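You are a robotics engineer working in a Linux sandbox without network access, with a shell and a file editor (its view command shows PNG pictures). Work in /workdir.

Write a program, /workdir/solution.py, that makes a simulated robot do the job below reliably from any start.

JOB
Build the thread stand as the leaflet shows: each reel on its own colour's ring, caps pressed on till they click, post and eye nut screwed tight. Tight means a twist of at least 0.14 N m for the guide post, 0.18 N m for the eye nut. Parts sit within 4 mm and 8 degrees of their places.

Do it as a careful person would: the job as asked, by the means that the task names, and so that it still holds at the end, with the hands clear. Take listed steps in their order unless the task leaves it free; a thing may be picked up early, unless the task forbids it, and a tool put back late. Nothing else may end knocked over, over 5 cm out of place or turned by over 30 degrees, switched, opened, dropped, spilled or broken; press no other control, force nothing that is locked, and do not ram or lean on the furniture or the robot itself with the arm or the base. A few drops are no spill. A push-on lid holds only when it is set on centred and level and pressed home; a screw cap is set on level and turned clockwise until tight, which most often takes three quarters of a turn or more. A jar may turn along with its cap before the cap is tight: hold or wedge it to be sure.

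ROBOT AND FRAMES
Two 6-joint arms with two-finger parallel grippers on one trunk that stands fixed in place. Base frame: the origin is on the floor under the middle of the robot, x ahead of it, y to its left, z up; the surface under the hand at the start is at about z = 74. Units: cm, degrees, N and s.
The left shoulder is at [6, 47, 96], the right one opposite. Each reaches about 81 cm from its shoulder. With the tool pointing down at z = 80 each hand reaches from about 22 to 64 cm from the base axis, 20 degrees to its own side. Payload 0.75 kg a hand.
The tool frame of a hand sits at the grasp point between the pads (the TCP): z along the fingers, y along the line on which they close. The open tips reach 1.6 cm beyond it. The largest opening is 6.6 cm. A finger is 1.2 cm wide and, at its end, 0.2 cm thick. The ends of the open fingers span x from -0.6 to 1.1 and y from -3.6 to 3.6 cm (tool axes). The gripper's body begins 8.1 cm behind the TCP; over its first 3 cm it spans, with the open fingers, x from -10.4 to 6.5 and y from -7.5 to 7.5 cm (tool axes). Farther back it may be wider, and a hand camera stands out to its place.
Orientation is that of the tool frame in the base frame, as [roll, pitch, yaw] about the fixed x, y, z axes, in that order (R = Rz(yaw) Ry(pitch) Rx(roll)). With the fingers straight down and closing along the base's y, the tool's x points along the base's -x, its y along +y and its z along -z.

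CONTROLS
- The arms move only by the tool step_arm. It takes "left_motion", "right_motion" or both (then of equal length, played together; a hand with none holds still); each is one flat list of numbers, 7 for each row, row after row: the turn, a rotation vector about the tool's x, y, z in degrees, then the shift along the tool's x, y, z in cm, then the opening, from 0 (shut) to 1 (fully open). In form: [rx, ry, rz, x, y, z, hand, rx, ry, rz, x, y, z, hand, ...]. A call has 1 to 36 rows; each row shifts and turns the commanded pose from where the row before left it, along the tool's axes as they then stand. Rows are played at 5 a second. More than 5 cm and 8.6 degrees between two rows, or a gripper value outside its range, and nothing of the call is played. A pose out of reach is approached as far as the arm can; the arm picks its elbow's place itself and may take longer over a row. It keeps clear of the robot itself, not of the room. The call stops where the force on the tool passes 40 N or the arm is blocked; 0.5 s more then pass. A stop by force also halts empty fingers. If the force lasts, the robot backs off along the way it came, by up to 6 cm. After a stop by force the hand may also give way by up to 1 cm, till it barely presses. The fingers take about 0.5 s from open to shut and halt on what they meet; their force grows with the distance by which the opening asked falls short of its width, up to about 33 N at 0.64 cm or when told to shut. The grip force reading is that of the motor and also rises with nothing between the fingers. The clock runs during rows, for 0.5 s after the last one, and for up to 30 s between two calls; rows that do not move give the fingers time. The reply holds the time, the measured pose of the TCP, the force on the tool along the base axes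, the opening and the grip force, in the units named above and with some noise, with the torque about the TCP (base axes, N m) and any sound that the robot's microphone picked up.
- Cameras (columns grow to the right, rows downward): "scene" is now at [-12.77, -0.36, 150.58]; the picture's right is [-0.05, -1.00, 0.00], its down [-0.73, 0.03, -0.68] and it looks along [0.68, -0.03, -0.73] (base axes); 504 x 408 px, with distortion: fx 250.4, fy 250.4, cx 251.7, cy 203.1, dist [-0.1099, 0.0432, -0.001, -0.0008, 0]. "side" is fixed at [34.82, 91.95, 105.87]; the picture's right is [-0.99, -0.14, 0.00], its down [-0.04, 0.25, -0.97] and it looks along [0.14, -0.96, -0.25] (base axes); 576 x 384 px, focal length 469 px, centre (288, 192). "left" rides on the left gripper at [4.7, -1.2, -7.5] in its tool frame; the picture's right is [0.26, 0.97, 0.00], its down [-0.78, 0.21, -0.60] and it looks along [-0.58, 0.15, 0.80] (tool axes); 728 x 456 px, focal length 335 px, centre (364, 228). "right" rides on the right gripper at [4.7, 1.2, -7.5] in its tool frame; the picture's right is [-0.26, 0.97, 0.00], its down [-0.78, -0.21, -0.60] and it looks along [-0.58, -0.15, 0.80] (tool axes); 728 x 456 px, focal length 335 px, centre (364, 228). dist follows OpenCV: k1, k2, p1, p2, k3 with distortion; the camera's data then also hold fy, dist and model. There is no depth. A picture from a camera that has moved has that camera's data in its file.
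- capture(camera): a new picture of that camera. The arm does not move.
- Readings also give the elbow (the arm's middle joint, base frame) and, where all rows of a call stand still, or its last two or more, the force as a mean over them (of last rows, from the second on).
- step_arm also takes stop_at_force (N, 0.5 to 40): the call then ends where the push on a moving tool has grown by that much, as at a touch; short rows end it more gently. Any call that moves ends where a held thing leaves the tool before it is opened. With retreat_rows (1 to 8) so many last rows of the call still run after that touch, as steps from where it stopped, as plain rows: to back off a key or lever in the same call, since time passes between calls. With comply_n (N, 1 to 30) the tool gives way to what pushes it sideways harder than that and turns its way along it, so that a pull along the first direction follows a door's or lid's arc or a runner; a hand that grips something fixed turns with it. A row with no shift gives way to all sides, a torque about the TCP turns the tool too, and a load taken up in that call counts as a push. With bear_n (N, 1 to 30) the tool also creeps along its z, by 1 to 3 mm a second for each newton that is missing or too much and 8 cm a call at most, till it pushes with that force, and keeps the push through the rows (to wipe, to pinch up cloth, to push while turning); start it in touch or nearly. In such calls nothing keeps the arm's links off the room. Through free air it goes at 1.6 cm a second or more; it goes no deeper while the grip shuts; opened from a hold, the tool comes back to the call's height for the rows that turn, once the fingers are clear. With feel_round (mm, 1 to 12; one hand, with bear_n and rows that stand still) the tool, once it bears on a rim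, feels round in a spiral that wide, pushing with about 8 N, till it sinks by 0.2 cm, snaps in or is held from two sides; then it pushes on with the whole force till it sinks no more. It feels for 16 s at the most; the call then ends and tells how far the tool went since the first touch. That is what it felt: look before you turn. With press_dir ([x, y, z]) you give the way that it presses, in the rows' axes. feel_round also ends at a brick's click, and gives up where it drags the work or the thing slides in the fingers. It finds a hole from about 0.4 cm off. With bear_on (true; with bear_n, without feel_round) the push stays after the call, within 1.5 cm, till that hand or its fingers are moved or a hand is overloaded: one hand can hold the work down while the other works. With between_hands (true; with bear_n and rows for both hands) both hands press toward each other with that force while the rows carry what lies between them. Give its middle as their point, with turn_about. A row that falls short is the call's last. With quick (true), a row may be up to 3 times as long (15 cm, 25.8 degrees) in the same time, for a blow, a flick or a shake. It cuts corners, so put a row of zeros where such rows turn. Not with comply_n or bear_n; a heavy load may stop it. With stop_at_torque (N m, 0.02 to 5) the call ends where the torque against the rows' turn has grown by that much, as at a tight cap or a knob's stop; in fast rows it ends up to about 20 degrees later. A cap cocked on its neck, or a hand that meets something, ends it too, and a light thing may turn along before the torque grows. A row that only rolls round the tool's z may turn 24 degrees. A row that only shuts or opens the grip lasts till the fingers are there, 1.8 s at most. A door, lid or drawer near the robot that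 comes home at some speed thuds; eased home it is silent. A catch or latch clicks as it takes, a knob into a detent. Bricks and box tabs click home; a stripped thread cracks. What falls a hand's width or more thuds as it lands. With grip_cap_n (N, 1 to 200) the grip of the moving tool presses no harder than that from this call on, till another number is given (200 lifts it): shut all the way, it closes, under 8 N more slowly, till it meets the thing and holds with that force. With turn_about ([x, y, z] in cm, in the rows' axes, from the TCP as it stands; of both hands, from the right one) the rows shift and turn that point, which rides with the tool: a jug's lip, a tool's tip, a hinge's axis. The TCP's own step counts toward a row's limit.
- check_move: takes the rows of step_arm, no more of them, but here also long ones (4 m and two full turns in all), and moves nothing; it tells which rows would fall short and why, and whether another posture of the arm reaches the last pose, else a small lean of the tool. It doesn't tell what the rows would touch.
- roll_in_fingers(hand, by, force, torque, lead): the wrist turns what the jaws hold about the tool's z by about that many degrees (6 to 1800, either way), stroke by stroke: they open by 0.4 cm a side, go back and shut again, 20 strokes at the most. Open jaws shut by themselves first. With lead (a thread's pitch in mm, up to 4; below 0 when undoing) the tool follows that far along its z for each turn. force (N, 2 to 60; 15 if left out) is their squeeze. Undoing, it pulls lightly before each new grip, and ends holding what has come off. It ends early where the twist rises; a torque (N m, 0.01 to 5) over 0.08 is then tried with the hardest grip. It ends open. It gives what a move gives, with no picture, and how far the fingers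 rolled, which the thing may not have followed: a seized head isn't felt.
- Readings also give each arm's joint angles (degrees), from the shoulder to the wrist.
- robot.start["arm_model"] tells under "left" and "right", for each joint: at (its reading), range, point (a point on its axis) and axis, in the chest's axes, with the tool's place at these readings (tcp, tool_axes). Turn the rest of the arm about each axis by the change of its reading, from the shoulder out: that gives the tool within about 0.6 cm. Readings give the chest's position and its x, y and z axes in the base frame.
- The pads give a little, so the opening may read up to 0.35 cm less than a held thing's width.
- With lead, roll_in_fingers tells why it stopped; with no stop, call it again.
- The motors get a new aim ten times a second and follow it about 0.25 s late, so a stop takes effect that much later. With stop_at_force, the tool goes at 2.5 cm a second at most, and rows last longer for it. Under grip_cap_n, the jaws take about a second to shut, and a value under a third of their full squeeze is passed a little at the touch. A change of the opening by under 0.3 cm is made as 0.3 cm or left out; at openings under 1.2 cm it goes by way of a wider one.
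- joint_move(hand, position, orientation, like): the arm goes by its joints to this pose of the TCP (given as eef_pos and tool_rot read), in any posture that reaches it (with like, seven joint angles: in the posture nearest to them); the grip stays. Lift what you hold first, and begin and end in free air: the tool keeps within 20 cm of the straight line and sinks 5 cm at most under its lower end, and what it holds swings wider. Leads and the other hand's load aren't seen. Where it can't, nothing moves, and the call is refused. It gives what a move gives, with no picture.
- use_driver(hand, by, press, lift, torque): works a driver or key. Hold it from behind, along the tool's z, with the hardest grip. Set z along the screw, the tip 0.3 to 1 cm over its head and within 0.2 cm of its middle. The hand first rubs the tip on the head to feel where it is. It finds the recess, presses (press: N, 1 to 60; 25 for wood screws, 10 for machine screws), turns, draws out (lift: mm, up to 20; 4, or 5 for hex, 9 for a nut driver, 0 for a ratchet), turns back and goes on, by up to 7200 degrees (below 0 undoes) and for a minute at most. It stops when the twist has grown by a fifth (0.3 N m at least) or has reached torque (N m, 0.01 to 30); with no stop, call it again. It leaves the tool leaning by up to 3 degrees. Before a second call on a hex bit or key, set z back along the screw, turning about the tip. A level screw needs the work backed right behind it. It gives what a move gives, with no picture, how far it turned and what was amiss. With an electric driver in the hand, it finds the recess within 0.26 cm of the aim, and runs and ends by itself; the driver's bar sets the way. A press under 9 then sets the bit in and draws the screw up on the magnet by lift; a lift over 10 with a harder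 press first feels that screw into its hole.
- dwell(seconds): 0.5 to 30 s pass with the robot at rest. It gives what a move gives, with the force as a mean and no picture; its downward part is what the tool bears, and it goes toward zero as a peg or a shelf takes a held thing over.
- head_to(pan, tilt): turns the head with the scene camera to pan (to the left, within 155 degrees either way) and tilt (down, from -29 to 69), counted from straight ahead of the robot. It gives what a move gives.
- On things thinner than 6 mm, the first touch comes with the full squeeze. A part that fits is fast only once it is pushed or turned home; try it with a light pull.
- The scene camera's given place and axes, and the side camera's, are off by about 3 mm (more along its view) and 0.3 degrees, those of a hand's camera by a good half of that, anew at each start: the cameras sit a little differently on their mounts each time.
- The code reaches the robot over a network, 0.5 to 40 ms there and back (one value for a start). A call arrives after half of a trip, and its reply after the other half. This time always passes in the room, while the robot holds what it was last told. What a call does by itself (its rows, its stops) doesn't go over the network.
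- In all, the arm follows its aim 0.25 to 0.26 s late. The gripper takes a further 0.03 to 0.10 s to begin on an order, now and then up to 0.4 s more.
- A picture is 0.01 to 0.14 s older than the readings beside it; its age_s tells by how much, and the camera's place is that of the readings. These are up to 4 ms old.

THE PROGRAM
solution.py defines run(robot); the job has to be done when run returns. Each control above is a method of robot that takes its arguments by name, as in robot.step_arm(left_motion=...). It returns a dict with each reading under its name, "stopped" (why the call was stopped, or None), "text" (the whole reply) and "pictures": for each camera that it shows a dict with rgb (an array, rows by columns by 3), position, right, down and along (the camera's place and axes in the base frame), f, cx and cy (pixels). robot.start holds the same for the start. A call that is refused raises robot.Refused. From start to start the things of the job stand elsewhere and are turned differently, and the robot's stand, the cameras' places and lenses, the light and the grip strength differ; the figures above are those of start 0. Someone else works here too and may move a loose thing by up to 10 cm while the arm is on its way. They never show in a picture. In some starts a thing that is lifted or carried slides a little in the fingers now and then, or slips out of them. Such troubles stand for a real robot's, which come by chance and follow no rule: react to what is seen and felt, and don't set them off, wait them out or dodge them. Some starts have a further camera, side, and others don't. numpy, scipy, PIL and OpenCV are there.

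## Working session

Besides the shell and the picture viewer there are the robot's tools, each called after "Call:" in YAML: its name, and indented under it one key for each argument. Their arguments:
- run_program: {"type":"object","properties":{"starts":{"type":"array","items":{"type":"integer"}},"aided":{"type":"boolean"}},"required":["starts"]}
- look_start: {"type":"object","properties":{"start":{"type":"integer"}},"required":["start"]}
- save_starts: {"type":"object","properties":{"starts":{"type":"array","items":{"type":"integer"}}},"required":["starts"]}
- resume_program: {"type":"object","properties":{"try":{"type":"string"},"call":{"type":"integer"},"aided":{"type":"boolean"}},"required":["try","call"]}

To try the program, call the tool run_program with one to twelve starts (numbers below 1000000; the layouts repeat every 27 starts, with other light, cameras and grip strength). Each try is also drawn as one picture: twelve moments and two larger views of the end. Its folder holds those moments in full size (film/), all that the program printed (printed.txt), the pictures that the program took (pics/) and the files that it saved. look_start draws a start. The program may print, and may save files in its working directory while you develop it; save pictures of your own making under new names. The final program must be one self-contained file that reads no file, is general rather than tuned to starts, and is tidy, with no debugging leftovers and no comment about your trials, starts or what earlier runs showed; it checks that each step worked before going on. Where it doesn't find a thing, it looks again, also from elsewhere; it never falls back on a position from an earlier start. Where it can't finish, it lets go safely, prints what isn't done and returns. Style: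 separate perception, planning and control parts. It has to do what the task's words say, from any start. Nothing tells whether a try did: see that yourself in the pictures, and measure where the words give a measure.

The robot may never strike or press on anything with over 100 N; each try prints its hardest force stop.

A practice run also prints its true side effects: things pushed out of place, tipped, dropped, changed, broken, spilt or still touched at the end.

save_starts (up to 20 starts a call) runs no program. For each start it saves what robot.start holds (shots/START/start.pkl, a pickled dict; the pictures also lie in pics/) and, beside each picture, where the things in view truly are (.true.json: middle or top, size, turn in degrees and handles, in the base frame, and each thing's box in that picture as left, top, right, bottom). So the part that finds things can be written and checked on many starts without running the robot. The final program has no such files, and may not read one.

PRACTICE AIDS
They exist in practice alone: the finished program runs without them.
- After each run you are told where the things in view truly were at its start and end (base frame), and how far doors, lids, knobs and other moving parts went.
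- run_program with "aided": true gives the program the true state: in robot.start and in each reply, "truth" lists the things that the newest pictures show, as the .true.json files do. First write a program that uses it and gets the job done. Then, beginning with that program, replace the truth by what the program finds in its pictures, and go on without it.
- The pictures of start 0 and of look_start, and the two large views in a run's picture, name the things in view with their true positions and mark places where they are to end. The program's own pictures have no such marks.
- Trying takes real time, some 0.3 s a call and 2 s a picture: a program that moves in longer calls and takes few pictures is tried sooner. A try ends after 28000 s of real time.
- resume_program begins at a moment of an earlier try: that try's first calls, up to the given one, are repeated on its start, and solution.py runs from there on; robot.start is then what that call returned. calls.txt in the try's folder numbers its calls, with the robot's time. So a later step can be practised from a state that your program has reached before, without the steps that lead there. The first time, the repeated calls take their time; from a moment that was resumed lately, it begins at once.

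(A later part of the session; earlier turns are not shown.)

```bash
cd /workdir; cat src/i_grasp.py src/m_hand.py
```

```text
# For each shape: the stretch of its length that gives the pads a hold, and where to aim them.
BANDS = {SPINDLE: ((1.6, 6.6), (3.3, 4.3, 5.4)), REEL: ((0.8, 5.0), (1.6, 2.9, 4.2)),
         CAP: ((0.06, 1.05), np.linspace(0.05, 1.05, 7)), DISC: ((0.12, 0.75), (0.45, 0.6, 0.75, 0.9)),
         NUT: ((0.08, 1.18), (0.55, 0.75, 0.95, 1.15)), POST: ((10.7, 13.4), (11.5, 12.3))}
SPINS = rot_z(np.radians(np.arange(0, 360, 10)))
ELBOW_ROOM = 1.5    # how much wider than a part the fingers open round it


def opening_for(shape):
    return 2 * shape.radius + ELBOW_ROOM


class Holds:
    """Ways to hold a shape, each as the part's middle and axes in the tool frame.  The
    part's axis always lies midway between the fingers, at some pitch to them."""

    def __init__(self, parts):
        self.parts = parts
        self.at, self.rot = np.array([p.at for p in parts]), np.array([p.rot for p in parts])
        self.pitch = np.arccos(np.clip(-self.rot[:, 2, 2], -1, 1))
        shape = parts[0].shape
        band, step = np.linspace(*BANDS[shape][0], 40, retstep=True)
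        points = self.at[:, None] + (band - shape.length / 2)[:, None] * self.rot[:, None, :, 2]
        cover = np.clip(Gripper.on_pad(points), 0, 0.45).sum(1) * step
        self.cost = 1.5 * np.square(np.maximum(1 - cover / 0.33, 0))

    @classmethod
    @functools.cache
    def all(cls, shape):
        parts = []
        for pitch, height, deep in zip(*grid(np.radians(np.arange(-180, 180, 6)), BANDS[shape][1], (0.4, 0.75))):
            axis = np.array([-math.sin(pitch), 0, -math.cos(pitch)])
            part = Part(shape, Gripper.PAD - deep * UP - (height - shape.length / 2) * axis, axis)
            if (deep < 0.5 or abs(axis[0]) > 0.5) and min(b.gap(part.dots(1.0)).min() for b in Gripper.BODY) > 1:
                parts.append(part)
        return cls([part for part, cost in zip(parts, cls(parts).cost) if cost < 0.9])


def stances(chain, room, part, holds, rise=4.0, spins=len(SPINS)):
    """For each hold, the cost of the best way to have the hand on the part where it is
    and to rise from there, and the joints for it.  Only so many `spins` of the hand
    about the part's axis are checked against the room."""
    R = part.rot @ SPINS @ inverse(holds.rot)[:, None]
    p = part.at - np.einsum("nsij,nj->nsi", R, holds.at)
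    cost, q = np.full(R.shape[:2], np.inf), np.zeros((*R.shape[:2], 6))
    good = (R[..., 2, 2] < -0.5) & (np.abs(R[..., 2, 1]) < 0.58)
    q[good] = chain.solve(p[good], R[good])
    slack = np.minimum(chain.slack(q[good]), chain.slack(chain.solve(p[good] + rise * UP, R[good])))
    cost[good] = (np.where(slack > 0.04, np.maximum(0.6 - 3 * slack, 0), np.inf) + 3 * R[good][:, 2, 1] ** 2
                  + 0.5 * (1 + R[good][:, 2, 2]) + 0.05 * np.square(q[good][:, [3, 5]]).sum(1))
    good = np.isfinite(cost) & (cost <= np.sort(cost, 1)[:, spins - 1:spins])
    cost[~good] = np.inf
    if good.any():
        tight, wide = (room.clearance(chain, q[good], opening_for(part.shape), margin) for margin in (0.2, 0.8))
        cost[good] += np.where(tight > 0.05, 1.2 * np.square(np.maximum(1 - tight / 0.4, 0)) + 0.6 * (wide < 0), np.inf)
    best = cost.argmin(1)
    return cost[np.arange(len(best)), best], q[np.arange(len(best)), best]


def seat_stances(chain, room, seat, holds):
    """As `stances`, for a seat; also gives which way up the part goes, as 1 or -1."""
    options = []
    for sign in (1, -1)[:1 + (seat.shape is REEL)]:
        part = seat.filled()
        part.rot = frame_about(sign * UP)
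        cost, q = stances(chain, room, part, holds, seat.depth + 2.5)
        pitch = holds.pitch if sign > 0 else np.pi - holds.pitch
        if seat.shape in (POST, NUT):
            cost = cost + np.where(pitch < 0.06, 0, 0.8) + 6 * pitch ** 2
        else:
            cost = cost + (0.3 if seat.shape is REEL else 1.5) * pitch ** 2
        if seat.shape is SPINDLE:
            cost = cost + 0.15 * np.linalg.norm(holds.at - SPINDLE.length / 2 * holds.rot[..., 2] - Gripper.PAD, axis=1)
        options.append((cost, q, np.full(len(cost), sign)))
    best = np.argmin([cost for cost, _, _ in options], 0)
    return [np.array(values)[best, np.arange(len(best))] for values in zip(*options)]


def rest_spots(bench, room, chains, avoid=None):
    """Free places on the mat: two that suit each arm and two that both can share."""
    x, y = grid(np.arange(-11.5, 12), np.arange(-31.5, 32))
    spots = bench.mat.at + np.c_[x, y, 0 * x] @ bench.mat.rot.T
    spots = spots[room.above(spots, 4.4) > -0.3]
    if avoid:
        spots = spots[avoid(spots) < -4.4]
    apart = np.array([np.linalg.norm((spots - chain.shoulder)[:, :2], axis=1) for chain in chains])
    cramped = 4.0 * (room.above(spots, 7) < -0.3) + 4.0 * (room.above(spots, 11) < -5)
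    chosen = []
    for cost in (apart.max(0), *(np.abs(far - 47) for far in apart)):
        for _ in range(2):
            free = np.all([np.linalg.norm(spots - spot, axis=1) > 6 for spot in chosen] + [np.isfinite(cost)], 0)
            if free.any():
                chosen.append(spots[free][(cost + cramped)[free].argmin()])
    return chosen


class Relay:
    """Plans how a part gets to its goal: at once, or by being set down and taken anew,
    by the same hand or the other.  With no seat, the goal is any free place to rest."""

    def __init__(self, chains, bench, part, seat=None, avoid=None):
        self.chains, self.seat, self.holds = chains, seat, Holds.all(part.shape)
        self.room = Room(bench.solids(part))
        self.spots = rest_spots(bench, self.room, chains, avoid)
        self.rests, self.onward = [], np.zeros(0)
        self.ahead = np.array([seat_stances(chain, self.room, seat, self.holds)[0] if seat
                               else np.full(len(self.holds.cost), np.inf) for chain in chains])

    def add_rests(self):
        """Work out, for each way to set the part down, what it costs from there on."""
        shape = self.holds.parts[0].shape
        standing = {REEL: [UP, -UP], CAP: [UP, -UP], NUT: [UP], DISC: [UP]}.get(shape, [])
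        lying = [] if shape is DISC else list(level(np.radians(np.arange(0, 360, 30))))
        for spot, axis in itertools.product(self.spots, standing + lying):
            self.rests.append(Part(shape, spot, axis))
            self.rests[-1].at[2] = self.rests[-1].resting(Bench.FELT)
        costs = np.array([[stances(chain, self.room, rest, self.holds, spins=2)[0] for chain in self.chains]
                          for rest in self.rests])
        rolling = np.array([0.6 * (abs(rest.axis[2]) < 0.5) for rest in self.rests])
        direct = self.ahead
        for _ in range(3):
            taking = (costs + self.holds.cost + self.ahead).min((1, 2)) + 1 if self.seat else 0
            self.onward = rolling + taking
            self.ahead = np.minimum(direct, (costs + self.onward[:, None, None]).min(0))

    def first(self, part, direct=False):
        """How to take the part: the cost of all that follows, which arm, the hold and the joints."""
        cost, q = map(np.array, zip(*[stances(chain, self.room, part, self.holds) for chain in self.chains]))
        if (cost + self.holds.cost + self.ahead).min() > 2.5 and self.spots and not self.rests and not direct:
            self.add_rests()
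        total = cost + self.holds.cost + self.ahead
        arm, hold = np.unravel_index(total.argmin(), total.shape)
        return total[arm, hold], arm, self.holds.parts[hold], q[arm, hold]

    def then(self, chain, held):
        """Where the held part goes next: the cost, the joints, and the rest or, for the seat, None."""
        holds = Holds([held])
        options = [(np.inf, None, None)]
        if self.seat:
            cost, q, _ = seat_stances(chain, self.room, self.seat, holds)
            options.append((cost[0], q[0], None))
        if min(option[0] for option in options) > 3 and self.spots and not self.rests:
            self.add_rests()
        for rest, onward in zip(self.rests, self.onward):
            if np.isfinite(onward):
                cost, q = stances(chain, self.room, rest, holds)
                options.append((cost[0] + onward, q[0], rest))
        return min(options, key=lambda option: option[0])


def sweep_of(base, stops):
    """A function that tells how far inside the base's track through these stops points lie."""
    legs = [np.linspace(a, b, 12) for a, b in zip([base.at, *stops], stops)]
    bases = [Base(at, base.rot) for at in np.vstack(legs)]
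    return lambda points: np.max([b.inside(points) for b in bases], 0)


def haul_plan(bench, chains):
    """Stops that take the base to where the right hand can stand upright over its middle,
    the left one reaches all its holes, and few loose parts lie in the way."""
    base, best = bench.base, (np.inf, None)
    left, right = (chain.shoulder for chain in chains)
    fixed = np.vstack([s.dots(1.0) for s in bench.mat.solids()[1:] + [p for p in bench.loose if p.shape is POST]])
    others = [part.dots(1.0) for part in bench.loose if part.shape not in (POST, SPINDLE)]
    for x, y in zip(*grid(np.arange(33.0, 47), np.arange(-14.0, 3))):
        end = np.array([x, y, base.at[2]])
        reach = np.linalg.norm((end - right)[:2])
        if reach > 54.6 or bench.mat.inside(end) < 6.3:
            continue
        for stops in ([end], [np.array([x, base.at[1], base.at[2]]), end]):
            sweep = sweep_of(base, stops)
            cost = (0.25 * np.linalg.norm((end - left)[:2]) + 0.3 * max(0, reach - 53) + 0.2 * len(stops)
                    + 0.2 * max(0, 8 - bench.mat.inside(end))
                    + 3 * max(0, sweep(fixed).max() - min(-2.5, base.inside(fixed).max() - 0.01))
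                    + sum(sweep(dots).max() > -1.5 for dots in others))
            best = min(best, (cost, stops), key=lambda entry: entry[0])
    return best[1]


def tool_for(held, part, R):
    """The tool pose, turned as little as can be from R, that has the held part where `part` is."""
    R = turn_onto(R @ held.axis, part.axis) @ R
    return part.at - R @ held.at, R


def standoff(chain, room, whole_room, q, opening, least, held=None):
    """The shift back from q to where the hand has its goal in view and a free straight way to it."""
    p, R = chain.pose(q)
    up = unit(UP - R[2, 1] * R[:, 1])
    for share, distance in itertools.product((0.75, 0.4, 0), least + np.arange(0, 5, 1.5)):
        back = distance * unit(up - share * (up + R[:, 2]))
        path = chain.solve(p + np.linspace(0.1, 1, 7)[:, None] * back, R)
        if (chain.slack(path).min() > 0.01 and room.clearance(chain, path, opening, 0.2).min() > 0
                and whole_room.clearance(chain, path[-1:], opening, 0.8, held)[0] > 0.5):
            return back
    return least * up


# =============================================================================
# Control
# =============================================================================

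class Trouble(Exception):
    """A step didn't work."""


class Hand:
    """Moves one arm so that the real tool, not the read one, gets where it is sent."""

    FRICTION = np.radians([0.2, 0.6, 0.55, 0.3, 0.15, 0.4])   # how far a moving joint trails its aim
    STIFFNESS = np.array([43, 265, 227, 10.4, 37, 10.4])       # N m per radian

    def __init__(self, robot, side):
        self.robot, self.side = robot, side
        self.chain = Chain(robot.start, side)
        self.sag = np.zeros(6)          # aim minus reading, friction apart
        self.held = None                # the part between the fingers, in the tool frame
        self.sounds = ""
        self.take(robot.start, rebase=True)
        self.opening = self.width

    @property
    def width(self):
        return self.reply[self.side + "_grip_width"]

    @property
    def force(self):
        return np.array(self.reply.get(self.side + "_mean force", self.reply[self.side + "_ft_force"]))

    def pose(self):
        return self.chain.pose(self.q)

    def place(self, point):
        """Where a point of the tool is."""
        p, R = self.pose()
        return p + R @ point

    def solids(self):
        """The whole arm, roughly."""
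        elbow, wrist, _, _ = self.chain.ideal_links(self.q + self.chain.error[:6])
        hand = [block.placed(*self.pose()) for block in Gripper.fingers(self.width) + Gripper.BODY]
        return [link(self.chain.shoulder, elbow, 7), link(elbow, wrist, 5), *hand]

    def take(self, reply, rebase=False):
        """Take in a reply's readings; after a stop the aim starts anew from them."""
        self.reply = reply
        self.sounds += " ".join(line for line in reply["text"].splitlines() if line.startswith("heard"))
        self.q = self.chain.ideal_joints(*tool_reading(reply, self.side))
        if rebase or reply["stopped"] or "out of reach" in reply["text"]:
            self.goal = self.q.copy()   # where the joints should be
            self.aim = self.q.copy()    # what the motors are told
            self.way = np.zeros(6)      # the way each joint moved last
            return False
        return True

    def look(self):
        picture = self.robot.capture(camera=self.side)["pictures"][self.side]
        R = picture_axes(picture) @ self.chain.eye_rot.T
        self.q = self.chain.ideal_joints(picture["position"] - R @ self.chain.eye_at, R)
        return HandView(picture, self.chain, self.q, self.width)

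    def play(self, aims, rest=0, **options):
        """One row for each aim, more where a row would be too long."""
        opening = min(1.0, max(0.0, self.opening / Gripper.WIDEST))
        rows, after = [], []
        p0, R0 = self.chain.ideal_pose(self.aim)
        for aim in aims:
            p1, R1 = self.chain.ideal_pose(aim)
            turn = log_rot(R0.T @ R1)
            n = int(max(np.linalg.norm(p1 - p0) / 4.8, np.degrees(np.linalg.norm(turn)) / 8.4)) + 1
            for k in range(n):
                shift = (R0 @ exp_rot(turn * k / n)).T @ (p1 - p0) / n
                rows.append([*np.degrees(turn / n), *shift, opening])
                after.append(aim)
            p0, R0 = p1, R1
        rows += [[0, 0, 0, 0, 0, 0, opening]] * rest
        after += [after[-1] if after else self.aim] * rest
        calls = math.ceil(len(rows) / 36)
        for batch in np.array_split(np.arange(len(rows)), calls):
            motion = [float(v) for k in batch for v in rows[k]]
            reply = self.robot.step_arm(**{self.side + "_motion": motion}, **options)
            self.aim = after[batch[-1]].copy()
            if not self.take(reply):
                raise Trouble(f"the {self.side} hand stopped: {reply['stopped'] or 'out of reach'}")

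    def follow(self, path, rest=1, free=True, **options):
        """Go through these joint vectors, leading each joint by its friction."""
        aims, moved = [], np.zeros(6)
        for q in path:
            step = q - self.goal
            moved = np.where(step * moved >= 0, moved + step, step)
            self.way = np.clip(self.way + step / np.radians(0.05), -1, 1)
            self.goal = q.copy()
            aims.append(q + self.sag + self.FRICTION * self.way)
        self.play(aims, rest, **options)
        if free:
            sure = np.abs(moved) > np.radians(1.0)
            self.sag += np.clip(self.goal - self.q, -0.02, 0.02) * np.where(sure, 0.7, 0.0)

    def travel(self, room, q, margin=1.5):
        """Go to these joints over whatever is in the way."""
        legs = route(self.chain, room, self.goal, q, max(self.opening, self.width), self.held, margin)
        if legs is None:
            raise Trouble(f"the {self.side} hand found no free way")
        legs = [leg for leg in legs if np.abs(leg[-1] - leg[0]).max() > 1e-3]
        if legs:
            self.follow(np.vstack(legs))

    def line(self, p, R=None, step=2.5, **options):
        """Straight line of the TCP, `step` cm a row."""
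        p0, R0 = self.chain.pose(self.goal)
        turn = log_rot(R0.T @ (R0 if R is None else R))
        n = int(max(np.linalg.norm(p - p0) / step, np.degrees(np.linalg.norm(turn)) / 7)) + 1
        t = np.arange(1, n + 1)[:, None] / n
        self.follow(self.chain.solve(p0 + (p - p0) * t, R0 @ exp_rot(turn * t)), **options)

    def trim(self, p, R, point, tolerance=0.06, height=0.15, slide=UP, tries=6):
        """Bring a point of the tool to where it is at the pose p, R, or up to `height`
        above or below that along `slide`.  The big joints stick and slip, so the last
        millimetres are left to the small ones."""
        shear = np.eye(6)
        shear[:2, 2] = -slide[:2] / slide[2]
        for _ in range(tries):
            at = self.place(point)
            miss = shear @ np.r_[p + R @ point - at, log_rot(R @ self.pose()[1].T)]
            if np.hypot(*miss[:2]) < tolerance and abs(miss[2]) < height and np.linalg.norm(miss[3:5]) < 0.03:
                return True
            weight = np.array([1, 1, 0.02 if abs(miss[2]) < 0.8 * height else 0.5, 1.5, 1.5, 1.0])
            J = shear @ self.chain.jacobian(self.q, at) * weight[:, None]
            for used in ([0, 3, 4, 5], [0, 1, 3, 4, 5], [0, 2, 3, 4, 5], [0, 1, 2, 3, 4, 5]):
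                step = np.zeros(6)
                step[used] = np.linalg.solve(J[:, used].T @ J[:, used] + np.eye(len(used)), J[:, used].T @ (miss * weight))
                left = miss - J @ step / weight
                if np.hypot(*left[:2]) < tolerance / 2 and abs(left[2]) < 0.9 * height and np.linalg.norm(left[3:5]) < 0.025:
                    break
            way = np.clip(step / np.radians(0.05), -1, 1)
            self.goal, self.way = self.q + step, way
            before = self.q
            self.play([self.goal + self.sag + self.FRICTION * way], 1)
            self.sag += np.clip(step - (self.q - before), -0.01, 0.01) * 0.6 * np.abs(way)
        return False

    def dip(self, point):
        """How a point of the tool moves, per cm that it sinks, when the shoulder alone is lowered."""
        way = self.chain.jacobian(self.q, self.place(point))[:3, 1]
        return way / -way[2]

    def peck(self, point, z):
        """Lower a point of the tool to that height, or onto what is in the way, with a few
        newtons.  One joint alone does it, so that friction can't bend the way."""
        self.goal, self.way = self.q.copy(), np.eye(6)[1]
        at = self.place(point)
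        self.goal[1] += (z - at[2]) / self.chain.jacobian(self.q, at)[2, 1]
        aims = np.linspace(self.q, self.goal, 4)[1:] + self.sag + self.FRICTION * self.way
        self.play(aims, 1)

    def load(self, point, force):
        """The lead that the joints need to push with that force at a point of the tool."""
        return self.chain.jacobian(self.q, self.place(point))[:3].T @ force / 100 / self.STIFFNESS

    def bear(self, point, R, z, force, done=lambda: False, step=0.35):
        """Take a point of the tool straight down toward that height, pushing harder
        where it sticks, until it stays with that force or `done` says so."""
        line, drift, push = self.place(point)[:2], np.zeros(2), 0.0
        for _ in range(int((self.place(point)[2] - z) / step) + 12):
            before = self.place(point)
            sink = np.clip(before[2] - z, 0.1, step)
            self.goal = self.chain.solve(np.r_[line + drift, before[2] - sink] - R @ point, R)
            self.way = np.clip((self.goal - self.q) / np.radians(0.1), -1, 1)
            self.play([self.goal + self.sag + self.FRICTION * self.way + self.load(point, -push * UP)], 1)
            after = self.place(point)
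            drift = np.clip(drift + 0.5 * (line - after[:2]), -0.3, 0.3)
            stuck = before[2] - after[2] < 0.4 * step
            if done() or after[2] < z - 0.3 or (stuck and push >= force):
                break
            push = min(force, push + 4.0 * stuck)

    def draw(self, point, R, goal, tolerance):
        """Pull a gripped thing along until a point of the tool is at the goal."""
        start = self.place(point)
        lead = np.zeros(3)
        for _ in range(int(np.linalg.norm(goal - start)) + 14):
            at = self.place(point)
            if np.linalg.norm((goal - at)[:2]) < tolerance:
                return
            along = unit(goal - start)
            ahead = start + along * min((at - start) @ along + 1.2, np.linalg.norm(goal - start))
            self.goal = self.chain.solve(ahead + lead - R @ point, R)
            self.play(np.linspace(self.aim, self.goal + self.sag, 3)[1:])
            lead = lead + 0.6 * (ahead - self.place(point)) * [1, 1, 0]
            if np.linalg.norm(lead) > 7:
                break
        raise Trouble("the thing that is being drawn is stuck")

    def relax(self):
        """Stop pushing, and stay."""
        self.goal, self.way = self.q.copy(), np.zeros(6)
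        self.play([self.goal + self.sag], 1)

    def grip(self, opening, **options):
        self.opening = opening
        self.play([], 4, **options)
        return self.width
```

```bash
cd /workdir; cat src/p_job.py src/q_work.py src/r_build.py
```

```text
# =============================================================================
# The job
# =============================================================================

class Scout:
    """Both hands, what they know of the bench, and how they find out."""

    def __init__(self, robot):
        self.robot = robot
        self.hands = [Hand(robot, side) for side in SIDES]
        self.chains = [hand.chain for hand in self.hands]
        self.calibration = Calibration(dict(zip(SIDES, self.chains)))
        self.bench = None
        self.album = []     # the hands' pictures so far

    def room(self, *without):
        return Room(self.bench.solids(*without))

    def parked(self, hand):
        return hand.chain.ideal_joints(hand.chain.shoulder * [1, 1.08, 1] + [25, 0, 8], tool_rot(0.0, 0.0))

    def is_parked(self, hand):
        return np.abs(hand.goal - self.parked(hand)).max() < 0.1

    def park(self, *hands):
        for hand in hands:
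            if not self.is_parked(hand):
                hand.travel(self.room(), self.parked(hand))

    def move(self, hand, q, margin=1.5):
        """One hand works at a time, while the other waits at its side of the table."""
        self.park(*[other for other in self.hands if other is not hand])
        hand.travel(self.room(), q, margin)

    def overview(self):
        picture = self.robot.capture(camera="scene")["pictures"]["scene"]
        return View(picture, picture["position"], picture_axes(picture), [s for h in self.hands for s in h.solids()])

    def find_bench(self):
        for hand in self.hands:
            up = rising(hand.chain, hand.goal, max(0.0, 106 - hand.pose()[0][2]), 2.0)
            hand.opening = Gripper.WIDEST
            hand.follow(np.vstack([up, between(hand.chain, up[-1], self.parked(hand))]))
        for pan, tilt in ((0, 50), (12, 44), (-12, 56)):
            self.robot.head_to(pan=pan, tilt=tilt)
            view = self.overview()
            mat, base = find_mat(view), find_base(view, WORK_MIDDLE, WORK_HALF)
            if mat and base:
                Fit(base, [view], [], [0.5, 0.5, 0.01, 0.001, 0.001, 0.05], (4, 3))
                self.bench = Bench(mat, base, find_leaflet(view, mat))
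                self.bench.loose = self.bench.stocked()
                return
        raise Trouble("the kit isn't to be seen")

    def sight_base(self, view, doubt):
        """Fit the base's rings in a hand's picture; `doubt` is how far off it may seem to be."""
        base = self.bench.base
        yaw = math.atan2(base.rot[1, 0], base.rot[0, 0])
        seen = find_base(view, base.at[:2], (10 + doubt, 10 + doubt), np.arange(-doubt, doubt + 0.1, 1.0),
                         yaw + np.radians(np.arange(-2 * doubt, 2 * doubt + 1, 3)))
        if seen is None:
            return None
        fit = Fit(seen, [view], self.bench.screens(base), [2, 2, 2, 0.1, 0.1, 0.1], (10, 7, 5, 3, 2, 2))
        return fit if fit.support > 0.6 and fit.count > 150 else None

    def calibrate(self, hand):
        """Look at the base from postures that differ widely, the first ones from well above it."""
        for distances, margin, doubt in (((32, 38), 7, 6), ((20, 26, 32), 3, 2)):
            choices = viewpoints(hand.chain, self.room(), self.bench.base.at, distances, margin)
            choices = choices[np.abs(choices[:, 3]) < 1.5]
            for q in unlike(choices, hand.goal, 7) if doubt < 6 else choices[np.argsort(effort(hand.goal, choices))[:12:6]]:
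                self.move(hand, q, margin)
                self.album.append(hand.look())
                fit = self.sight_base(self.album[-1], doubt)
                if fit:
                    self.calibration.add(hand.side, self.album[-1], fit)
                    self.bench.base = self.calibration.base
        if len(self.calibration.sightings[hand.side]) < 5:
            raise Trouble(f"the {hand.side} hand can't make out the base")

    def refine_mat(self):
        bench = self.bench
        others = [part for part in bench.loose if part.shape not in (SPINDLE, POST)]
        Fit(bench.mat, [view.update() for view in self.album], bench.screens(), [0.7, 0.7, 0.01, 0.001, 0.001, 0.02], (12, 8, 5, 3))
        bench.loose = bench.stocked() + others

    def look_at(self, place, count=2, distances=(20, 24)):
        """Pictures of a place by one hand, from directions that differ."""
        room, screens = self.room(), [s for s in self.bench.screens() if s.gap(place) > 0.3]
        probes = place + np.vstack([circle(1.2, 0, 6)[0], [0, 0, 0]])
        options = []
        for hand in self.hands:
            q = viewpoints(hand.chain, room, place, distances, 2.5, (-30, -15, 0, 15, 30))
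            eyes = np.reshape([hand.chain.eye(one)[0] for one in q], (-1, 3))
            cost = effort(hand.goal, q) + 6 * (1 - unit(eyes - place)[:, 2]) + 2 * self.is_parked(hand)
            for i in np.argsort(cost)[:40]:
                hidden = np.any([screen.hides(probes, eyes[i]) for screen in screens], 0).mean()
                options.append((cost[i] + 8 * hidden, 8 * hidden, hand, q[i], unit(eyes[i] - place)))
        views = []
        while options and len(views) < count:
            _, _, hand, q, sight = min(options, key=lambda option: option[0])
            self.move(hand, q, 2.5)
            views.append(hand.look())
            options = [(effort(q, o[3]) + o[1] + 3 * (1 - o[4][2]), *o[1:]) for o in options
                       if o[2] is hand and angle_between(o[4], sight) > 0.33]
        return views

    def notice(self, views, place):
        """Bring what is known of the loose parts round a place up to date."""
        bench = self.bench

        def in_view(point):
            around = [s for s in bench.screens() if s.gap(point) > 1.5]
            return [v for v in views if v.shows(point[None], around, border=35)[0]]

        leads = []
        for part in [p for p in bench.loose if np.linalg.norm((p.at - place)[:2]) < 12 and in_view(p.at)]:
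            again = copy.copy(part)
            bench.loose.remove(part)
            if follow_up(again, in_view(part.at), bench.screens()):
                settle(again, bench)
                bench.loose.append(again)
            else:
                leads.append((2, part.kind, part.at))
        for view in views:
            search = Search(view, bench, bench.screens(), place[:2], (14, 14), 0.25)
            leads += [(value, kind, at) for kind in bench.missing() for value, at in search.spots(kind, 3) if value > 0.2]
        leads += [(0, kind, place) for kind in bench.missing()]
        tried = []
        for _, kind, at in sorted(leads, key=lambda lead: (KINDS[lead[1]][0] is not REEL, -lead[0])):
            fresh = all(k != kind or np.linalg.norm(at - a) > 1.2 for k, a in tried)
            if fresh and kind in bench.missing() and in_view(at) and all(p.gap(at) > 0.2 for p in bench.loose):
                tried.append((kind, at))
                half = 5 + KINDS[kind][0].length / 2
                searches = [Search(view, bench, bench.screens(), at[:2], (half, half), 0.1) for view in in_view(at)]
                score, part = identify(kind, searches, at, 1.8)
                if score > 0.45 and all(other.gap(part.dots(1.0)).min() > -0.4 for other in bench.loose):
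                    bench.loose.append(part)

    def study(self, place):
        views = self.look_at(place)
        self.notice(views, place)
        return views

    def hunt(self, wanted=None):
        """Find the parts whose places aren't known: first where the head's camera sees
        their colours, then wherever else they could lie.  Gives the pictures taken."""
        bench, views = self.bench, []

        def missing():
            return [kind for kind in bench.missing() if wanted in (None, kind)]

        self.park(*self.hands)
        search = Search(self.overview(), bench, bench.screens(), WORK_MIDDLE, WORK_HALF, 0.3)
        leads = [(value, kind, at) for kind in missing() for value, at in search.spots(kind)]
        for x, y in zip(*grid(np.arange(29.0, 68, 12.5), np.arange(-45.0, 46, 15))):
            at = np.array([x, y, Bench.FELT + 1])
            near = np.linalg.norm(search.points - at, axis=-1) < 9
            if all(s.gap(at) > 0 for s in bench.leaflet):
                leads.append((0.05 * (1 - search.clear[near].mean()) * (bench.base.inside(at) < 0), None, at))
        last = self.hands[1].pose()[0]
        while missing():
            leads = [(value, kind, at) for value, kind, at in leads
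                     if kind is None or kind in missing() and all(part.gap(at) > 1.0 for part in bench.loose)]
            if not leads:
                break
            likely = min(0.5, 0.8 * max(value for value, _, _ in leads))
            lead = min((lead for lead in leads if lead[0] >= likely),
                       key=lambda lead: np.linalg.norm(lead[2] - last) + 40 * (lead[2][1] * last[1] < 0))
            last = lead[2]
            leads = [other for other in leads if np.linalg.norm(other[2] - last) > 2]
            views += self.study(last)
        return views

    def refit_base(self, views):
        """Follow the base, with all that is on it, to where these pictures show it."""
        base = copy.copy(self.bench.base)
        fit = Fit(base, views, self.bench.screens(self.bench.base) + self.carried(views[-1]),
                  [0.3, 0.3, 0.2, 0.006, 0.006, 0.03], (14, 9, 5, 3, 2))
        if fit.count > 40 and fit.support < 0.45:
            self.relocate_base()
            raise Trouble("the base wasn't where it had been")
        if fit.count > 40:
            self.bench.move_base(base)

    def carried(self, view):
        return [hand.held.placed(*hand.chain.pose(view.q)) for hand in self.hands if hand.held]

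    def relocate_base(self):
        self.park(*self.hands)
        view = self.overview()
        base = find_base(view, WORK_MIDDLE, WORK_HALF)
        if base:
            self.bench.move_base(base)
        views = self.look_at(self.bench.base.at + 1.5 * UP, 1, (26, 30))
        fit = views and self.sight_base(views[0], 3)
        if not fit:
            raise Trouble("the base isn't to be seen")
        self.bench.move_base(Base([*fit.thing.at[:2], Bench.BASE_TOP], rot_z(math.atan2(*fit.thing.rot[1::-1, 0]))))

    def survey(self):
        self.find_bench()
        self.calibration.add_place(self.bench.base, 0.6)
        for hand in self.hands:
            self.calibrate(hand)
        self.refine_mat()
        self.album += self.hunt()
        self.refine_mat()


class Mover(Scout):
    """Takes things and sets them down."""

    def reach_for(self, hand, part, hold, q, room):
        """Bring the open fingers round a part, following it by sight."""
        bench = self.bench
        hand.opening = opening_for(part.shape)
        p, R = hand.chain.pose(q)
        back = standoff(hand.chain, room, self.room(), q, hand.opening, 4.5)
        self.move(hand, hand.chain.solve(p + back, R))
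        planned, views = copy.copy(part), []
        for away in (1.8, 0):
            views.append(hand.look())
            seen = copy.copy(part)
            if not follow_up(seen, views, bench.screens(part)):
                self.study(planned.at)
                raise Trouble(f"the {part.shape.name} wasn't where it had been")
            settle(seen, bench)
            part.at, part.rot = seen.at, seen.rot
            if np.linalg.norm(part.at - planned.at) > 1.2 or angle_between(part.axis, planned.axis) > 0.25:
                raise Trouble(f"the {part.shape.name} lies otherwise than planned for")
            p, R = tool_for(hold, part, R)
            hand.line(p + away * unit(back), R, 1.2)
        hand.trim(p, R, Gripper.PAD, 0.1, 0.12, tries=4)

    def take(self, hand, part, hold, q, room):
        self.reach_for(hand, part, hold, q, room)
        p, R = hand.pose()
        held = part.placed(-R.T @ p, R.T)
        hand.held = Part(part.shape, held.at * [1, 0, 1], held.axis * [1, 0, 1], part.kind)
        self.bench.loose.remove(part)
        hand.grip(0)
        self.check_grip(hand)
        hand.line(p + 3.5 * UP, R, 1.0)
        self.check_held(hand, hand.look())

    def check_grip(self, hand):
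        if abs(hand.width - 2 * hand.held.shape.radius + 0.1) > 0.35:
            raise Trouble(f"the {hand.held.shape.name} isn't between the fingers as it should be")

    def check_held(self, hand, view):
        self.check_grip(hand)
        held, support = held_in(view, hand.held)
        if support > 0.3:
            hand.held = held

    def let_go(self, hand):
        """Open the fingers and draw them back from the part.  Gives the part as it was left."""
        hand.relax()
        part = hand.held.placed(*hand.pose())
        hand.held = None
        hand.grip(opening_for(part.shape))
        p, R = hand.pose()
        room = self.room()
        back = standoff(hand.chain, room, Room(self.bench.solids() + [part]), hand.q, hand.opening, 4.5)
        hand.line(p + back, R, 1.2)
        return part

    def set_down(self, hand, rest, q):
        p, R = hand.chain.pose(q)
        self.move(hand, hand.chain.solve(p + 2.5 * UP, R))
        self.check_held(hand, hand.look())
        p, R = tool_for(hand.held, rest, R)
        hand.line(p + 0.35 * UP, R, 1.0)
        hand.peck(hand.held.at, rest.at[2] - 0.45)
        part = self.let_go(hand)
        self.bench.loose.append(part)
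        seen = copy.copy(part)
        if follow_up(seen, [hand.look()], self.bench.screens(part)):
            settle(seen, self.bench)
            part.at, part.rot = seen.at, seen.rot
        else:
            self.study(part.at)

    def carry(self, parts, seat=None, avoid=None):
        """Take the handiest of the parts, and bring it one stage on.  Gives the hand and
        the joints for the seat once it is held so that it can go there."""
        plans = []
        for part in parts:
            relay = Relay(self.chains, self.bench, part, seat, avoid)
            plans.append((*relay.first(part, direct=len(parts) > 1), part, relay))
        cost, arm, hold, q, part, relay = min(plans, key=lambda plan: plan[0])
        if cost > 2.5 and len(parts) > 1:
            cost, arm, hold, q, part, relay = min(((*r.first(p), p, r) for *_, p, r in plans), key=lambda plan: plan[0])
        if not np.isfinite(cost):
            raise Trouble(f"no hand can get at the {part.shape.name}")
        hand = self.hands[arm]
        self.take(hand, part, hold, q, relay.room)
        cost, q, rest = relay.then(hand.chain, hand.held)
        if not np.isfinite(cost):
            raise Trouble(f"the {part.shape.name} can't be set down as it is held")
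        if rest is None:
            return hand, q
        self.set_down(hand, rest, q)
        return None

    def haul(self, stops):
        """Draw the base over the mat by its stud."""
        bench = self.bench
        room, plans = self.room(bench.base), []
        heading, lean = grid(np.radians(np.arange(0, 360, 15)), np.radians(np.arange(-36, 37, 6)))
        R = tool_rot(heading, lean)
        for hand in self.hands:
            cost = np.abs(lean) + 0.02 * np.linalg.norm(stops[-1] - hand.chain.shoulder)
            for at in (*stops, bench.base.at + 6 * UP, bench.base.at):
                q = hand.chain.solve(at + 0.45 * UP - R @ Gripper.PAD, R)
                cost = cost + np.where(hand.chain.slack(q) > 0.1, 0.05 * np.abs(q[:, 3]), np.inf)
                cost = cost + np.where(room.clearance(hand.chain, q, 2.4, 1.0) > 0.5, 0, np.inf)
            plans.append((cost.min(), hand, R[cost.argmin()]))
        cost, hand, R = min(plans, key=lambda plan: plan[0])
        if not np.isfinite(cost):
            raise Trouble("no hand can draw the base nearer")

        def over_stud(height):
            return bench.base.at + height * UP - R @ Gripper.PAD

        hand.opening = 2.4
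        self.move(hand, hand.chain.solve(over_stud(6), R))
        self.refit_base([hand.look()])
        hand.line(over_stud(0.45), R, 1.2)
        hand.trim(over_stud(0.45), R, Gripper.PAD, 0.1, 0.12, tries=4)
        try:
            if abs(hand.grip(0) - 2 * STUD.radius) > 0.3:
                raise Trouble("the fingers missed the base's stud")
            for stop in stops:
                hand.draw(Gripper.PAD, R, stop + 0.45 * UP, 0.6 if stop is stops[-1] else 1.5)
        finally:
            hand.relax()
            bench.move_base(Base([*hand.place(Gripper.PAD)[:2], Bench.BASE_TOP], bench.base.rot))
            hand.grip(2.4)
            hand.line(hand.pose()[0] + 5 * UP, step=1.5)
        self.relocate_base()

    def bring_base_near(self):
        """The hands can stand upright, as screwing needs, only over the near part of the mat."""
        bench = self.bench
        stops = haul_plan(bench, self.chains)
        sweep = sweep_of(bench.base, stops)
        in_the_way = [p for p in bench.loose if p.shape not in (POST, SPINDLE) and sweep(p.dots(1.0)).max() > -1.5]
        if in_the_way:
            self.carry(in_the_way[:1], avoid=sweep)
            return False
        self.haul(stops)
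        return True


class Builder(Mover):
    """Puts the parts into their seats."""

    PUSH = {SPINDLE: 14, REEL: 0, CAP: 24, POST: 4, DISC: 4, NUT: 4}
    SEARCH = np.array([[0, 0], [0, 0], [1, 0], [-1, 0], [0, 1], [0, -1], [1, 1], [-1, -1], [1, -1], [-1, 1], [2, 0], [-2, 0]])

    def sight_seat(self, hand, seat, views):
        """Take a picture, and find in it the seat and the part that is to go there."""
        views.append(hand.look())
        self.check_held(hand, views[-1])
        self.refit_base(views[-2:])
        if seat.host:
            host = copy.copy(seat.host.part)
            screens = self.bench.screens(seat.host.part) + self.carried(views[-1])
            fit = Fit(host, views[-2:], screens, [0.1, 0.1, 0.03, 0.02, 0.02, 0.001], (6, 4, 3, 2))
            if fit.support > 0.4:
                seat.host.part = host

    def enter(self, hand, seat, q):
        """Get the held part's lower end into the seat's mouth.  Gives that end, as a
        point of the tool, and the tool's axes."""
        R = hand.chain.pose(q)[1]
        sign = np.sign((R @ hand.held.axis)[2])

        def aim(height, shift=np.zeros(3)):
            goal = seat.filled(seat.depth + height)
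            return tool_for(hand.held, Part(seat.shape, goal.at + shift, sign * UP), R)

        def tip():
            return hand.held.at - sign * seat.shape.length / 2 * hand.held.axis

        p, R = aim(0.4)
        room = self.room()
        back = standoff(hand.chain, room, room, hand.chain.solve(p, R), hand.width, 2.2, hand.held)
        self.move(hand, hand.chain.solve(p + back, R))
        views = []
        self.sight_seat(hand, seat, views)
        for offset in self.SEARCH:
            dip = hand.dip(tip())
            hand.line(*aim(0, -0.4 * dip), 1.0)
            self.sight_seat(hand, seat, views)
            toward = unit((seat.mouth() - views[-1].at) * [1, 1, 0])
            shift = 0.11 * (offset[0] * toward + offset[1] * np.cross(UP, toward))
            p, R = aim(0, shift - 0.4 * dip)
            hand.trim(p, R, tip(), 0.15 if seat.shape is REEL else 0.05, 0.22, dip)
            self.note("hover", hand, seat, tip(), shift, views)
            hand.peck(tip(), seat.mouth()[2] - 0.55)
            self.note("peck", hand, seat, tip(), shift, views)
            if hand.place(tip())[2] < seat.mouth()[2] - 0.2:
                return tip(), R
            hand.goal = hand.q.copy()
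            hand.line(hand.pose()[0] + 1.0 * UP, step=0.5)
        raise Trouble(f"the {seat.shape.name} won't go in")

    def insert(self, hand, seat, q):
        tip, R = self.enter(hand, seat, q)
        hand.sounds = ""
        hand.bear(tip, R, seat.mouth()[2] - seat.depth, self.PUSH[seat.shape], lambda: "snap" in hand.sounds,
                  0.8 if seat.shape is REEL else 0.35)
        self.note("bear", hand, seat, tip, None, None)
        if seat.shape in (POST, NUT):
            self.screw(hand, seat, tip)
        part = self.let_go(hand)
        seen = seat.filled()
        view = hand.look()
        shown = follow_up(seen, [view], self.bench.screens(), 0.15)
        self.note("seen", hand, seat, seen, shown, [view])
        seat.part = seat.filled()

    def install(self, seat):
        parts = [part for part in self.bench.loose if part.kind == seat.kind]
        if not parts:
            self.hunt(seat.kind)
            return False
        ready = self.carry(parts, seat)
        if ready:
            self.insert(ready[0], seat, ready[1])
        return bool(seat.part)
```

```bash
cd /workdir; cat solution.py dev/harness.py dev/lib.py dev/draw.py dev/data.py; ls runs; ls runs/012_start18
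```

```text
exec(open('/workdir/dev/harness.py').read())
def screw(self,hand,seat,tip):
    r=self.robot; z0=hand.place(tip)[2]; m=seat.mouth()
    def st(t): print('     ',t,fmt(hand.place(tip)-m),'j6 %.0f'%deg(hand.q[5]),'lag %.1f'%deg(hand.aim[5]-hand.q[5]),'M',hand.reply[hand.side+'_moment'],hand.force,hand.width)
    dump(self,'screw_%s.pkl'%seat.kind); print('DUMP',r.n)
    hand.relax(); st('start'); at=hand.place(tip); R=hand.pose()[1]; turned=0
    while True:
        path=[]
        for a in rad(turned+np.arange(8,41,8)):
            R1=rot_z(-a)@R; path.append(hand.chain.solve(np.r_[at[:2],hand.place(tip)[2]-0.25]-R1@tip,R1))
        path=np.array(path)
        if hand.chain.slack(path).min()<0.02 or np.abs(path[0]-hand.q).max()>1: break
        hand.follow(path,free=False); turned+=40; st('turn %d'%turned)
        if deg(hand.aim[5]-hand.q[5])>3: break
    hand.relax(); a=hand.place(tip); hand.goal=hand.q.copy(); hand.line(hand.pose()[0]+0.5*UP,step=0.2,free=False); st('pull'); hand.line(hand.pose()[0]-(hand.place(tip)-a)[2]*UP-0.1*UP,step=0.2,free=False); st('back')
    for i in range(3):
        rep=r.roll_in_fingers(hand=hand.side,by=1200,force=20,torque=0.24,lead=1.0); hand.take(rep,True); st('roll')
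        if rep['stopped']: break
def run(robot):
    r=Rec(robot); instrument(r); w=Builder(r); Builder.screw=screw
    try:
        w.survey(); print('#%d t%d surveyed'%(r.n,r.time),[(p.kind,p.at.round(1).tolist(),int(deg(math.acos(p.axis[2])))) for p in w.bench.loose[5:]]); dump(w,'surveyed.pkl')
        for i in range(8):
            try:
                if w.bring_base_near(): break
            except Trouble as t: print('TROUBLE',t)
        dump(w,'hauled.pkl'); print('DUMP',r.n)
        B=w.bench; sp,re,ca,po,di,nu=B.steps
        for seat in sp[:2]+re[:2]+ca[:2]+po+di+nu:
            for i in range(5):
                try:
                    if w.install(seat): break
                except Trouble as t:
                    print('TROUBLE',t)
                    if any(h.held for h in w.hands): raise
    except Exception: traceback.print_exc(file=sys.stdout)
    flush(); print('t',r.time)
exec(open('/workdir/dev/lib.py').read())
import traceback
class Rec:
    def __init__(s,robot): s.r=robot; s.start=robot.start; s.Refused=robot.Refused; s.n=0; s.truth=None; s.time=0; s.log=[]
    def __getattr__(s,n):
        def f(**k):
            r=getattr(s.r,n)(**k); s.n+=1
            if n!='capture':
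                s.time=r['time']
                x=[l for l in r['text'].split('\n') if not l.startswith(('left_','right_','chest','head','time','left joints','right joints'))]
                if x or r['stopped']: print('   #%d'%s.n,n,r['stopped'],str(x)[:260])
            s.truth=r.get('truth') or s.truth
            return r
        return f
def fmt(v): return '['+' '.join('%.2f'%x for x in v)+']'
def dump(w,name):
    r=w.robot; w.robot=None
    for h in w.hands: h.robot=None; h.reply={k:v for k,v in h.reply.items() if k not in('pictures','truth')}
    al=w.album; w.album=[]
    def plain(o):
        if isinstance(o,Shape): return ('shape',o.name)
        if isinstance(o,type) and o.__module__ not in('numpy','builtins') or isinstance(o,type) and o.__name__ in globals(): return ('class',o.__name__)
    class P(pickle.Pickler):
        def persistent_id(s,o): return plain(o)
    P(open(name,'wb')).dump((r.n,{k:v for k,v in w.__dict__.items() if not callable(v)}))
    w.robot=r; w.album=al
    for h in w.hands: h.robot=r
def undump(name,r,cls):
    class U(pickle.Unpickler):
        def persistent_load(s,i): return globals()[i[1].upper()] if i[0]=='shape' else globals()[i[1]]
    n,d=U(open(name,'rb')).load(); w=cls.__new__(cls); w.__dict__.update(d); w.robot=r
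    for h in w.hands: h.robot=r
    if r: r.n=n
    return w
SHOTS=[]
def shot(view,things,solids,text,**k):
    SHOTS.append(overlay(view,things,solids,size=260,text=text,**k))
def flush():
    for i in range(0,len(SHOTS),30): sheet(SHOTS[i:i+30],6,'sheet%d.jpg'%(i//30))
def instrument(r):
    g=globals()
    def wrap(cls,name,before=None,after=None):
        f=getattr(cls,name)
        def h(self,*a,**k):
            if before: before(self,*a)
            out=f(self,*a,**k)
            if after: after(self,out,*a)
            return out
        setattr(cls,name,h)
    def lean(c,q): return int(deg(math.acos(min(1,-c.pose(q)[1][2,2]))))
    def pitch(h): return int(deg(math.atan2(-h.axis[0],-h.axis[2])))
    wrap(Mover,'take',lambda s,h,p,hold,q,room:print('#%d t%d take'%(r.n,r.time),p.kind,h.side,fmt(p.at),fmt(p.axis),'lean',lean(h.chain,q),'pitch',pitch(hold),'hold',fmt(hold.at)),
         lambda s,o,h,*a:print('    held',fmt(h.held.at),pitch(h.held),'w',h.width))
    wrap(Mover,'set_down',lambda s,h,rest,q:print('#%d set_down'%r.n,fmt(rest.at),fmt(rest.axis),'lean',lean(h.chain,q)),lambda s,o,*a:print('    left',fmt(s.bench.loose[-1].at),fmt(s.bench.loose[-1].axis)))
    wrap(Scout,'study',None,lambda s,o,p:print('#%d t%d study'%(r.n,r.time),fmt(p),len(o),'missing',s.bench.missing()))
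    wrap(Mover,'haul',lambda s,st:print('#%d t%d haul'%(r.n,r.time),fmt(s.bench.base.at),[fmt(x) for x in st]),lambda s,o,st:print('    base',fmt(s.bench.base.at)))
    hi=g['held_in']
    def held_in(view,held,*a):
        out=hi(view,held,*a); p=out[0].placed(*view.chain.pose(view.q)); d=out[0].at-held.at
        if np.abs(d).max()>0.06 or out[1]<0.55: print('      in hand moved',fmt(d),'%.1f deg sup %.2f'%(deg(angle_between(out[0].axis,held.axis)),out[1])); shot(view,[p],[],'#%d held %.2f'%(r.n,out[1]))
        return out
    g['held_in']=held_in
    fu=g['follow_up']
    def follow_up(part,views,screens,*a):
        at=part.at.copy(); out=fu(part,views,screens,*a)
        if not out or np.linalg.norm(part.at-at)>0.4: print('      follow_up',part.kind,out,fmt(part.at-at)); shot(views[-1],[part],screens,'#%d follow %s'%(r.n,out))
        return out
    g['follow_up']=follow_up
    def note(s,tag,h,seat,tip,shift,views):
        if tag=='seen': print('    seen',shift,fmt(tip.at-seat.filled().at),'%.1f'%deg(angle_between(tip.axis,UP))); return
        e=h.place(tip)-seat.mouth(); d=h.dip(tip); rad_=unit((seat.mouth()-h.chain.shoulder)*[1,1,0]); tan=np.cross(UP,rad_)
        if tag=='hover':
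            m=e+d*e[2]; print('    #%d hover arc-miss r %.2f t %.2f h %.2f'%(r.n,m@rad_,m@tan,e[2]),'shift',fmt([shift@rad_,shift@tan]),end='')
            shot(views[-1],[h.held.placed(*views[-1].chain.pose(views[-1].q)),seat.host.part if seat.host else s.bench.base],[],'#%d %s'%(r.n,seat.kind),centre=seat.mouth(),w=int(3*335/np.linalg.norm(seat.mouth()-views[-1].at)))
        else: print('  ' if tag=='peck' else '    ',tag,'r %.2f t %.2f z %.2f'%(e@rad_,e@tan,e[2]),'F',h.force)
    Builder.note=note
import glob, sys, pickle, time, os
for _f in sorted(glob.glob('/workdir/src/[a-z]_*.py')): exec(compile(open(_f).read(),_f,'exec'))
np.set_printoptions(precision=2,suppress=True,linewidth=200)
rad=np.radians; deg=np.degrees
exec(open('/workdir/dev/draw.py').read())
def overlay(view,things,solids=(),w=None,size=400,centre=None,text='',flip=True):
    c=view.project(things[0].at if centre is None else centre)
    if w is None:
        t=things[0]; w=int((np.hypot(t.shape.radius,t.shape.length/2) if hasattr(t,'shape') else 9)*1.25*view.focal/np.linalg.norm(t.at-view.at))+4
    k=size/(2*w); M=np.array([[k,0,size/2-k*c[0]],[0,k,size/2-k*c[1]]])
    if flip: M=np.array([[-k,0,size/2+k*c[0]],[0,-k,size/2+k*c[1]]])
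    im=cv2.warpAffine(view.rgb,M,(size,size),flags=cv2.INTER_CUBIC)[...,::-1].copy()
    for t in things:
        p,_=t.lines(view.at,3*np.linalg.norm(t.at-view.at)/view.focal); p=p[view.shows(p,solids)]
        for u in view.project(p)@M[:,:2].T+M[:,2]: cv2.circle(im,tuple(np.round(u*16).astype(int)),14,(255,0,255),-1,cv2.LINE_AA,4)
    for i,l in enumerate(text.split('\n')): cv2.putText(im,l,(3,13+13*i),0,0.42,(0,255,255))
    return im
def sheet(ims,cols,out='/workdir/view/m.png'):
    ims=list(ims)
    while len(ims)%cols: ims.append(ims[0]*0)
    cv2.imwrite(out,np.vstack([np.hstack(ims[i:i+cols]) for i in range(0,len(ims),cols)]))
V=lambda *a: np.array(a,float)
exec(open('/workdir/dev/lib.py').read())
from PIL import Image
RUNS=sorted(glob.glob('/workdir/runs/*/survey.pkl'))
class Fake:
    def __init__(s,start): s.start=start
def load(f):
    D=pickle.load(open(f,'rb')); d=os.path.dirname(f); w=Worker(Fake(D['start']))
    for h,e in zip(w.hands,D['values'][:34].reshape(2,17)): h.chain.error=e; h.q=w.parked(h)
    H={h.side:h for h in w.hands}; VS=[]
    for v,png in zip(D['views'],[x for x in sorted(glob.glob(d+'/pics/*.png')) if '/000_' not in x]):
        p=dict(v['pic']); p['rgb']=np.array(Image.open(png).convert('RGB'))
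        if v['side']=='scene': x=View(p,p['position'],picture_axes(p),[s for h in w.hands for s in h.solids()])
        else: c=H[v['side']].chain; x=View(p,*c.eye(v['q']),[f.placed(*c.pose(v['q'])) for f in Gripper.fingers(v['width'])])
        x.tag=v['tag']; x.side=v['side']; x.n=v['n']; VS.append(x)
    x,y,a=D['values'][-3:]; base=Base([x,y,Bench.BASE_TOP],rot_z(a)); T=D['truth']
    tb=[t for t in T if t['name']=='thread stand base'][0]; da=(a-rad(tb['yaw']+90)+np.pi)%(2*np.pi)-np.pi
    for t in T: t['at']=np.r_[base.at[:2],0]+rot_z(da)@(np.array(t['centre'])-np.r_[tb['centre'][:2],0])
    w.name=d.split('start')[-1]; w.truth=T; w.views=VS; w.base0=base; w.D=D
    return w
KIND={'teal silk reel':'teal','silver silk reel':'silver','blue silk reel':'blue','green silk reel':'green','tension disc':'disc','reel cap':'cap','eye nut':'nut'}
def bench_of(w):
    v=w.views[0]; m=find_mat(v); l=find_leaflet(v,m); sp=[t for t in w.truth if t['name']=='guide post'][0]['at']
    Fit(m,w.views[1:-1],w.base0.solids(),[.7,.7,.01,.001,.001,.02],(12,8,5,3)); w.materr=(m.at+m.rot@Mat.PEG-sp)[:2]
    B=Bench(m,w.base0,l); B.loose=[Part(POST,sp)]+[Part(SPINDLE,t['at']) for t in w.truth if t['name']=='spindle']; w.bench=B; return B
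003_start0
004_start0
004_start27
004_start54
004_start81
005_start54
006_start54
007_start27
007_start54
007_start81
008_start0
008_start54
008_start81
009_start54
010_start1
010_start16
010_start9
011_start113
011_start118
011_start121
011_start123
011_start125
011_start127
011_start128
011_start129
011_start133
012_start0
012_start18
012_start4
calls.txt
film
film.png
hauled.pkl
pics
printed.txt
screw_post.pkl
sheet0.jpg
sheet1.jpg
solution.py
surveyed.pkl
```

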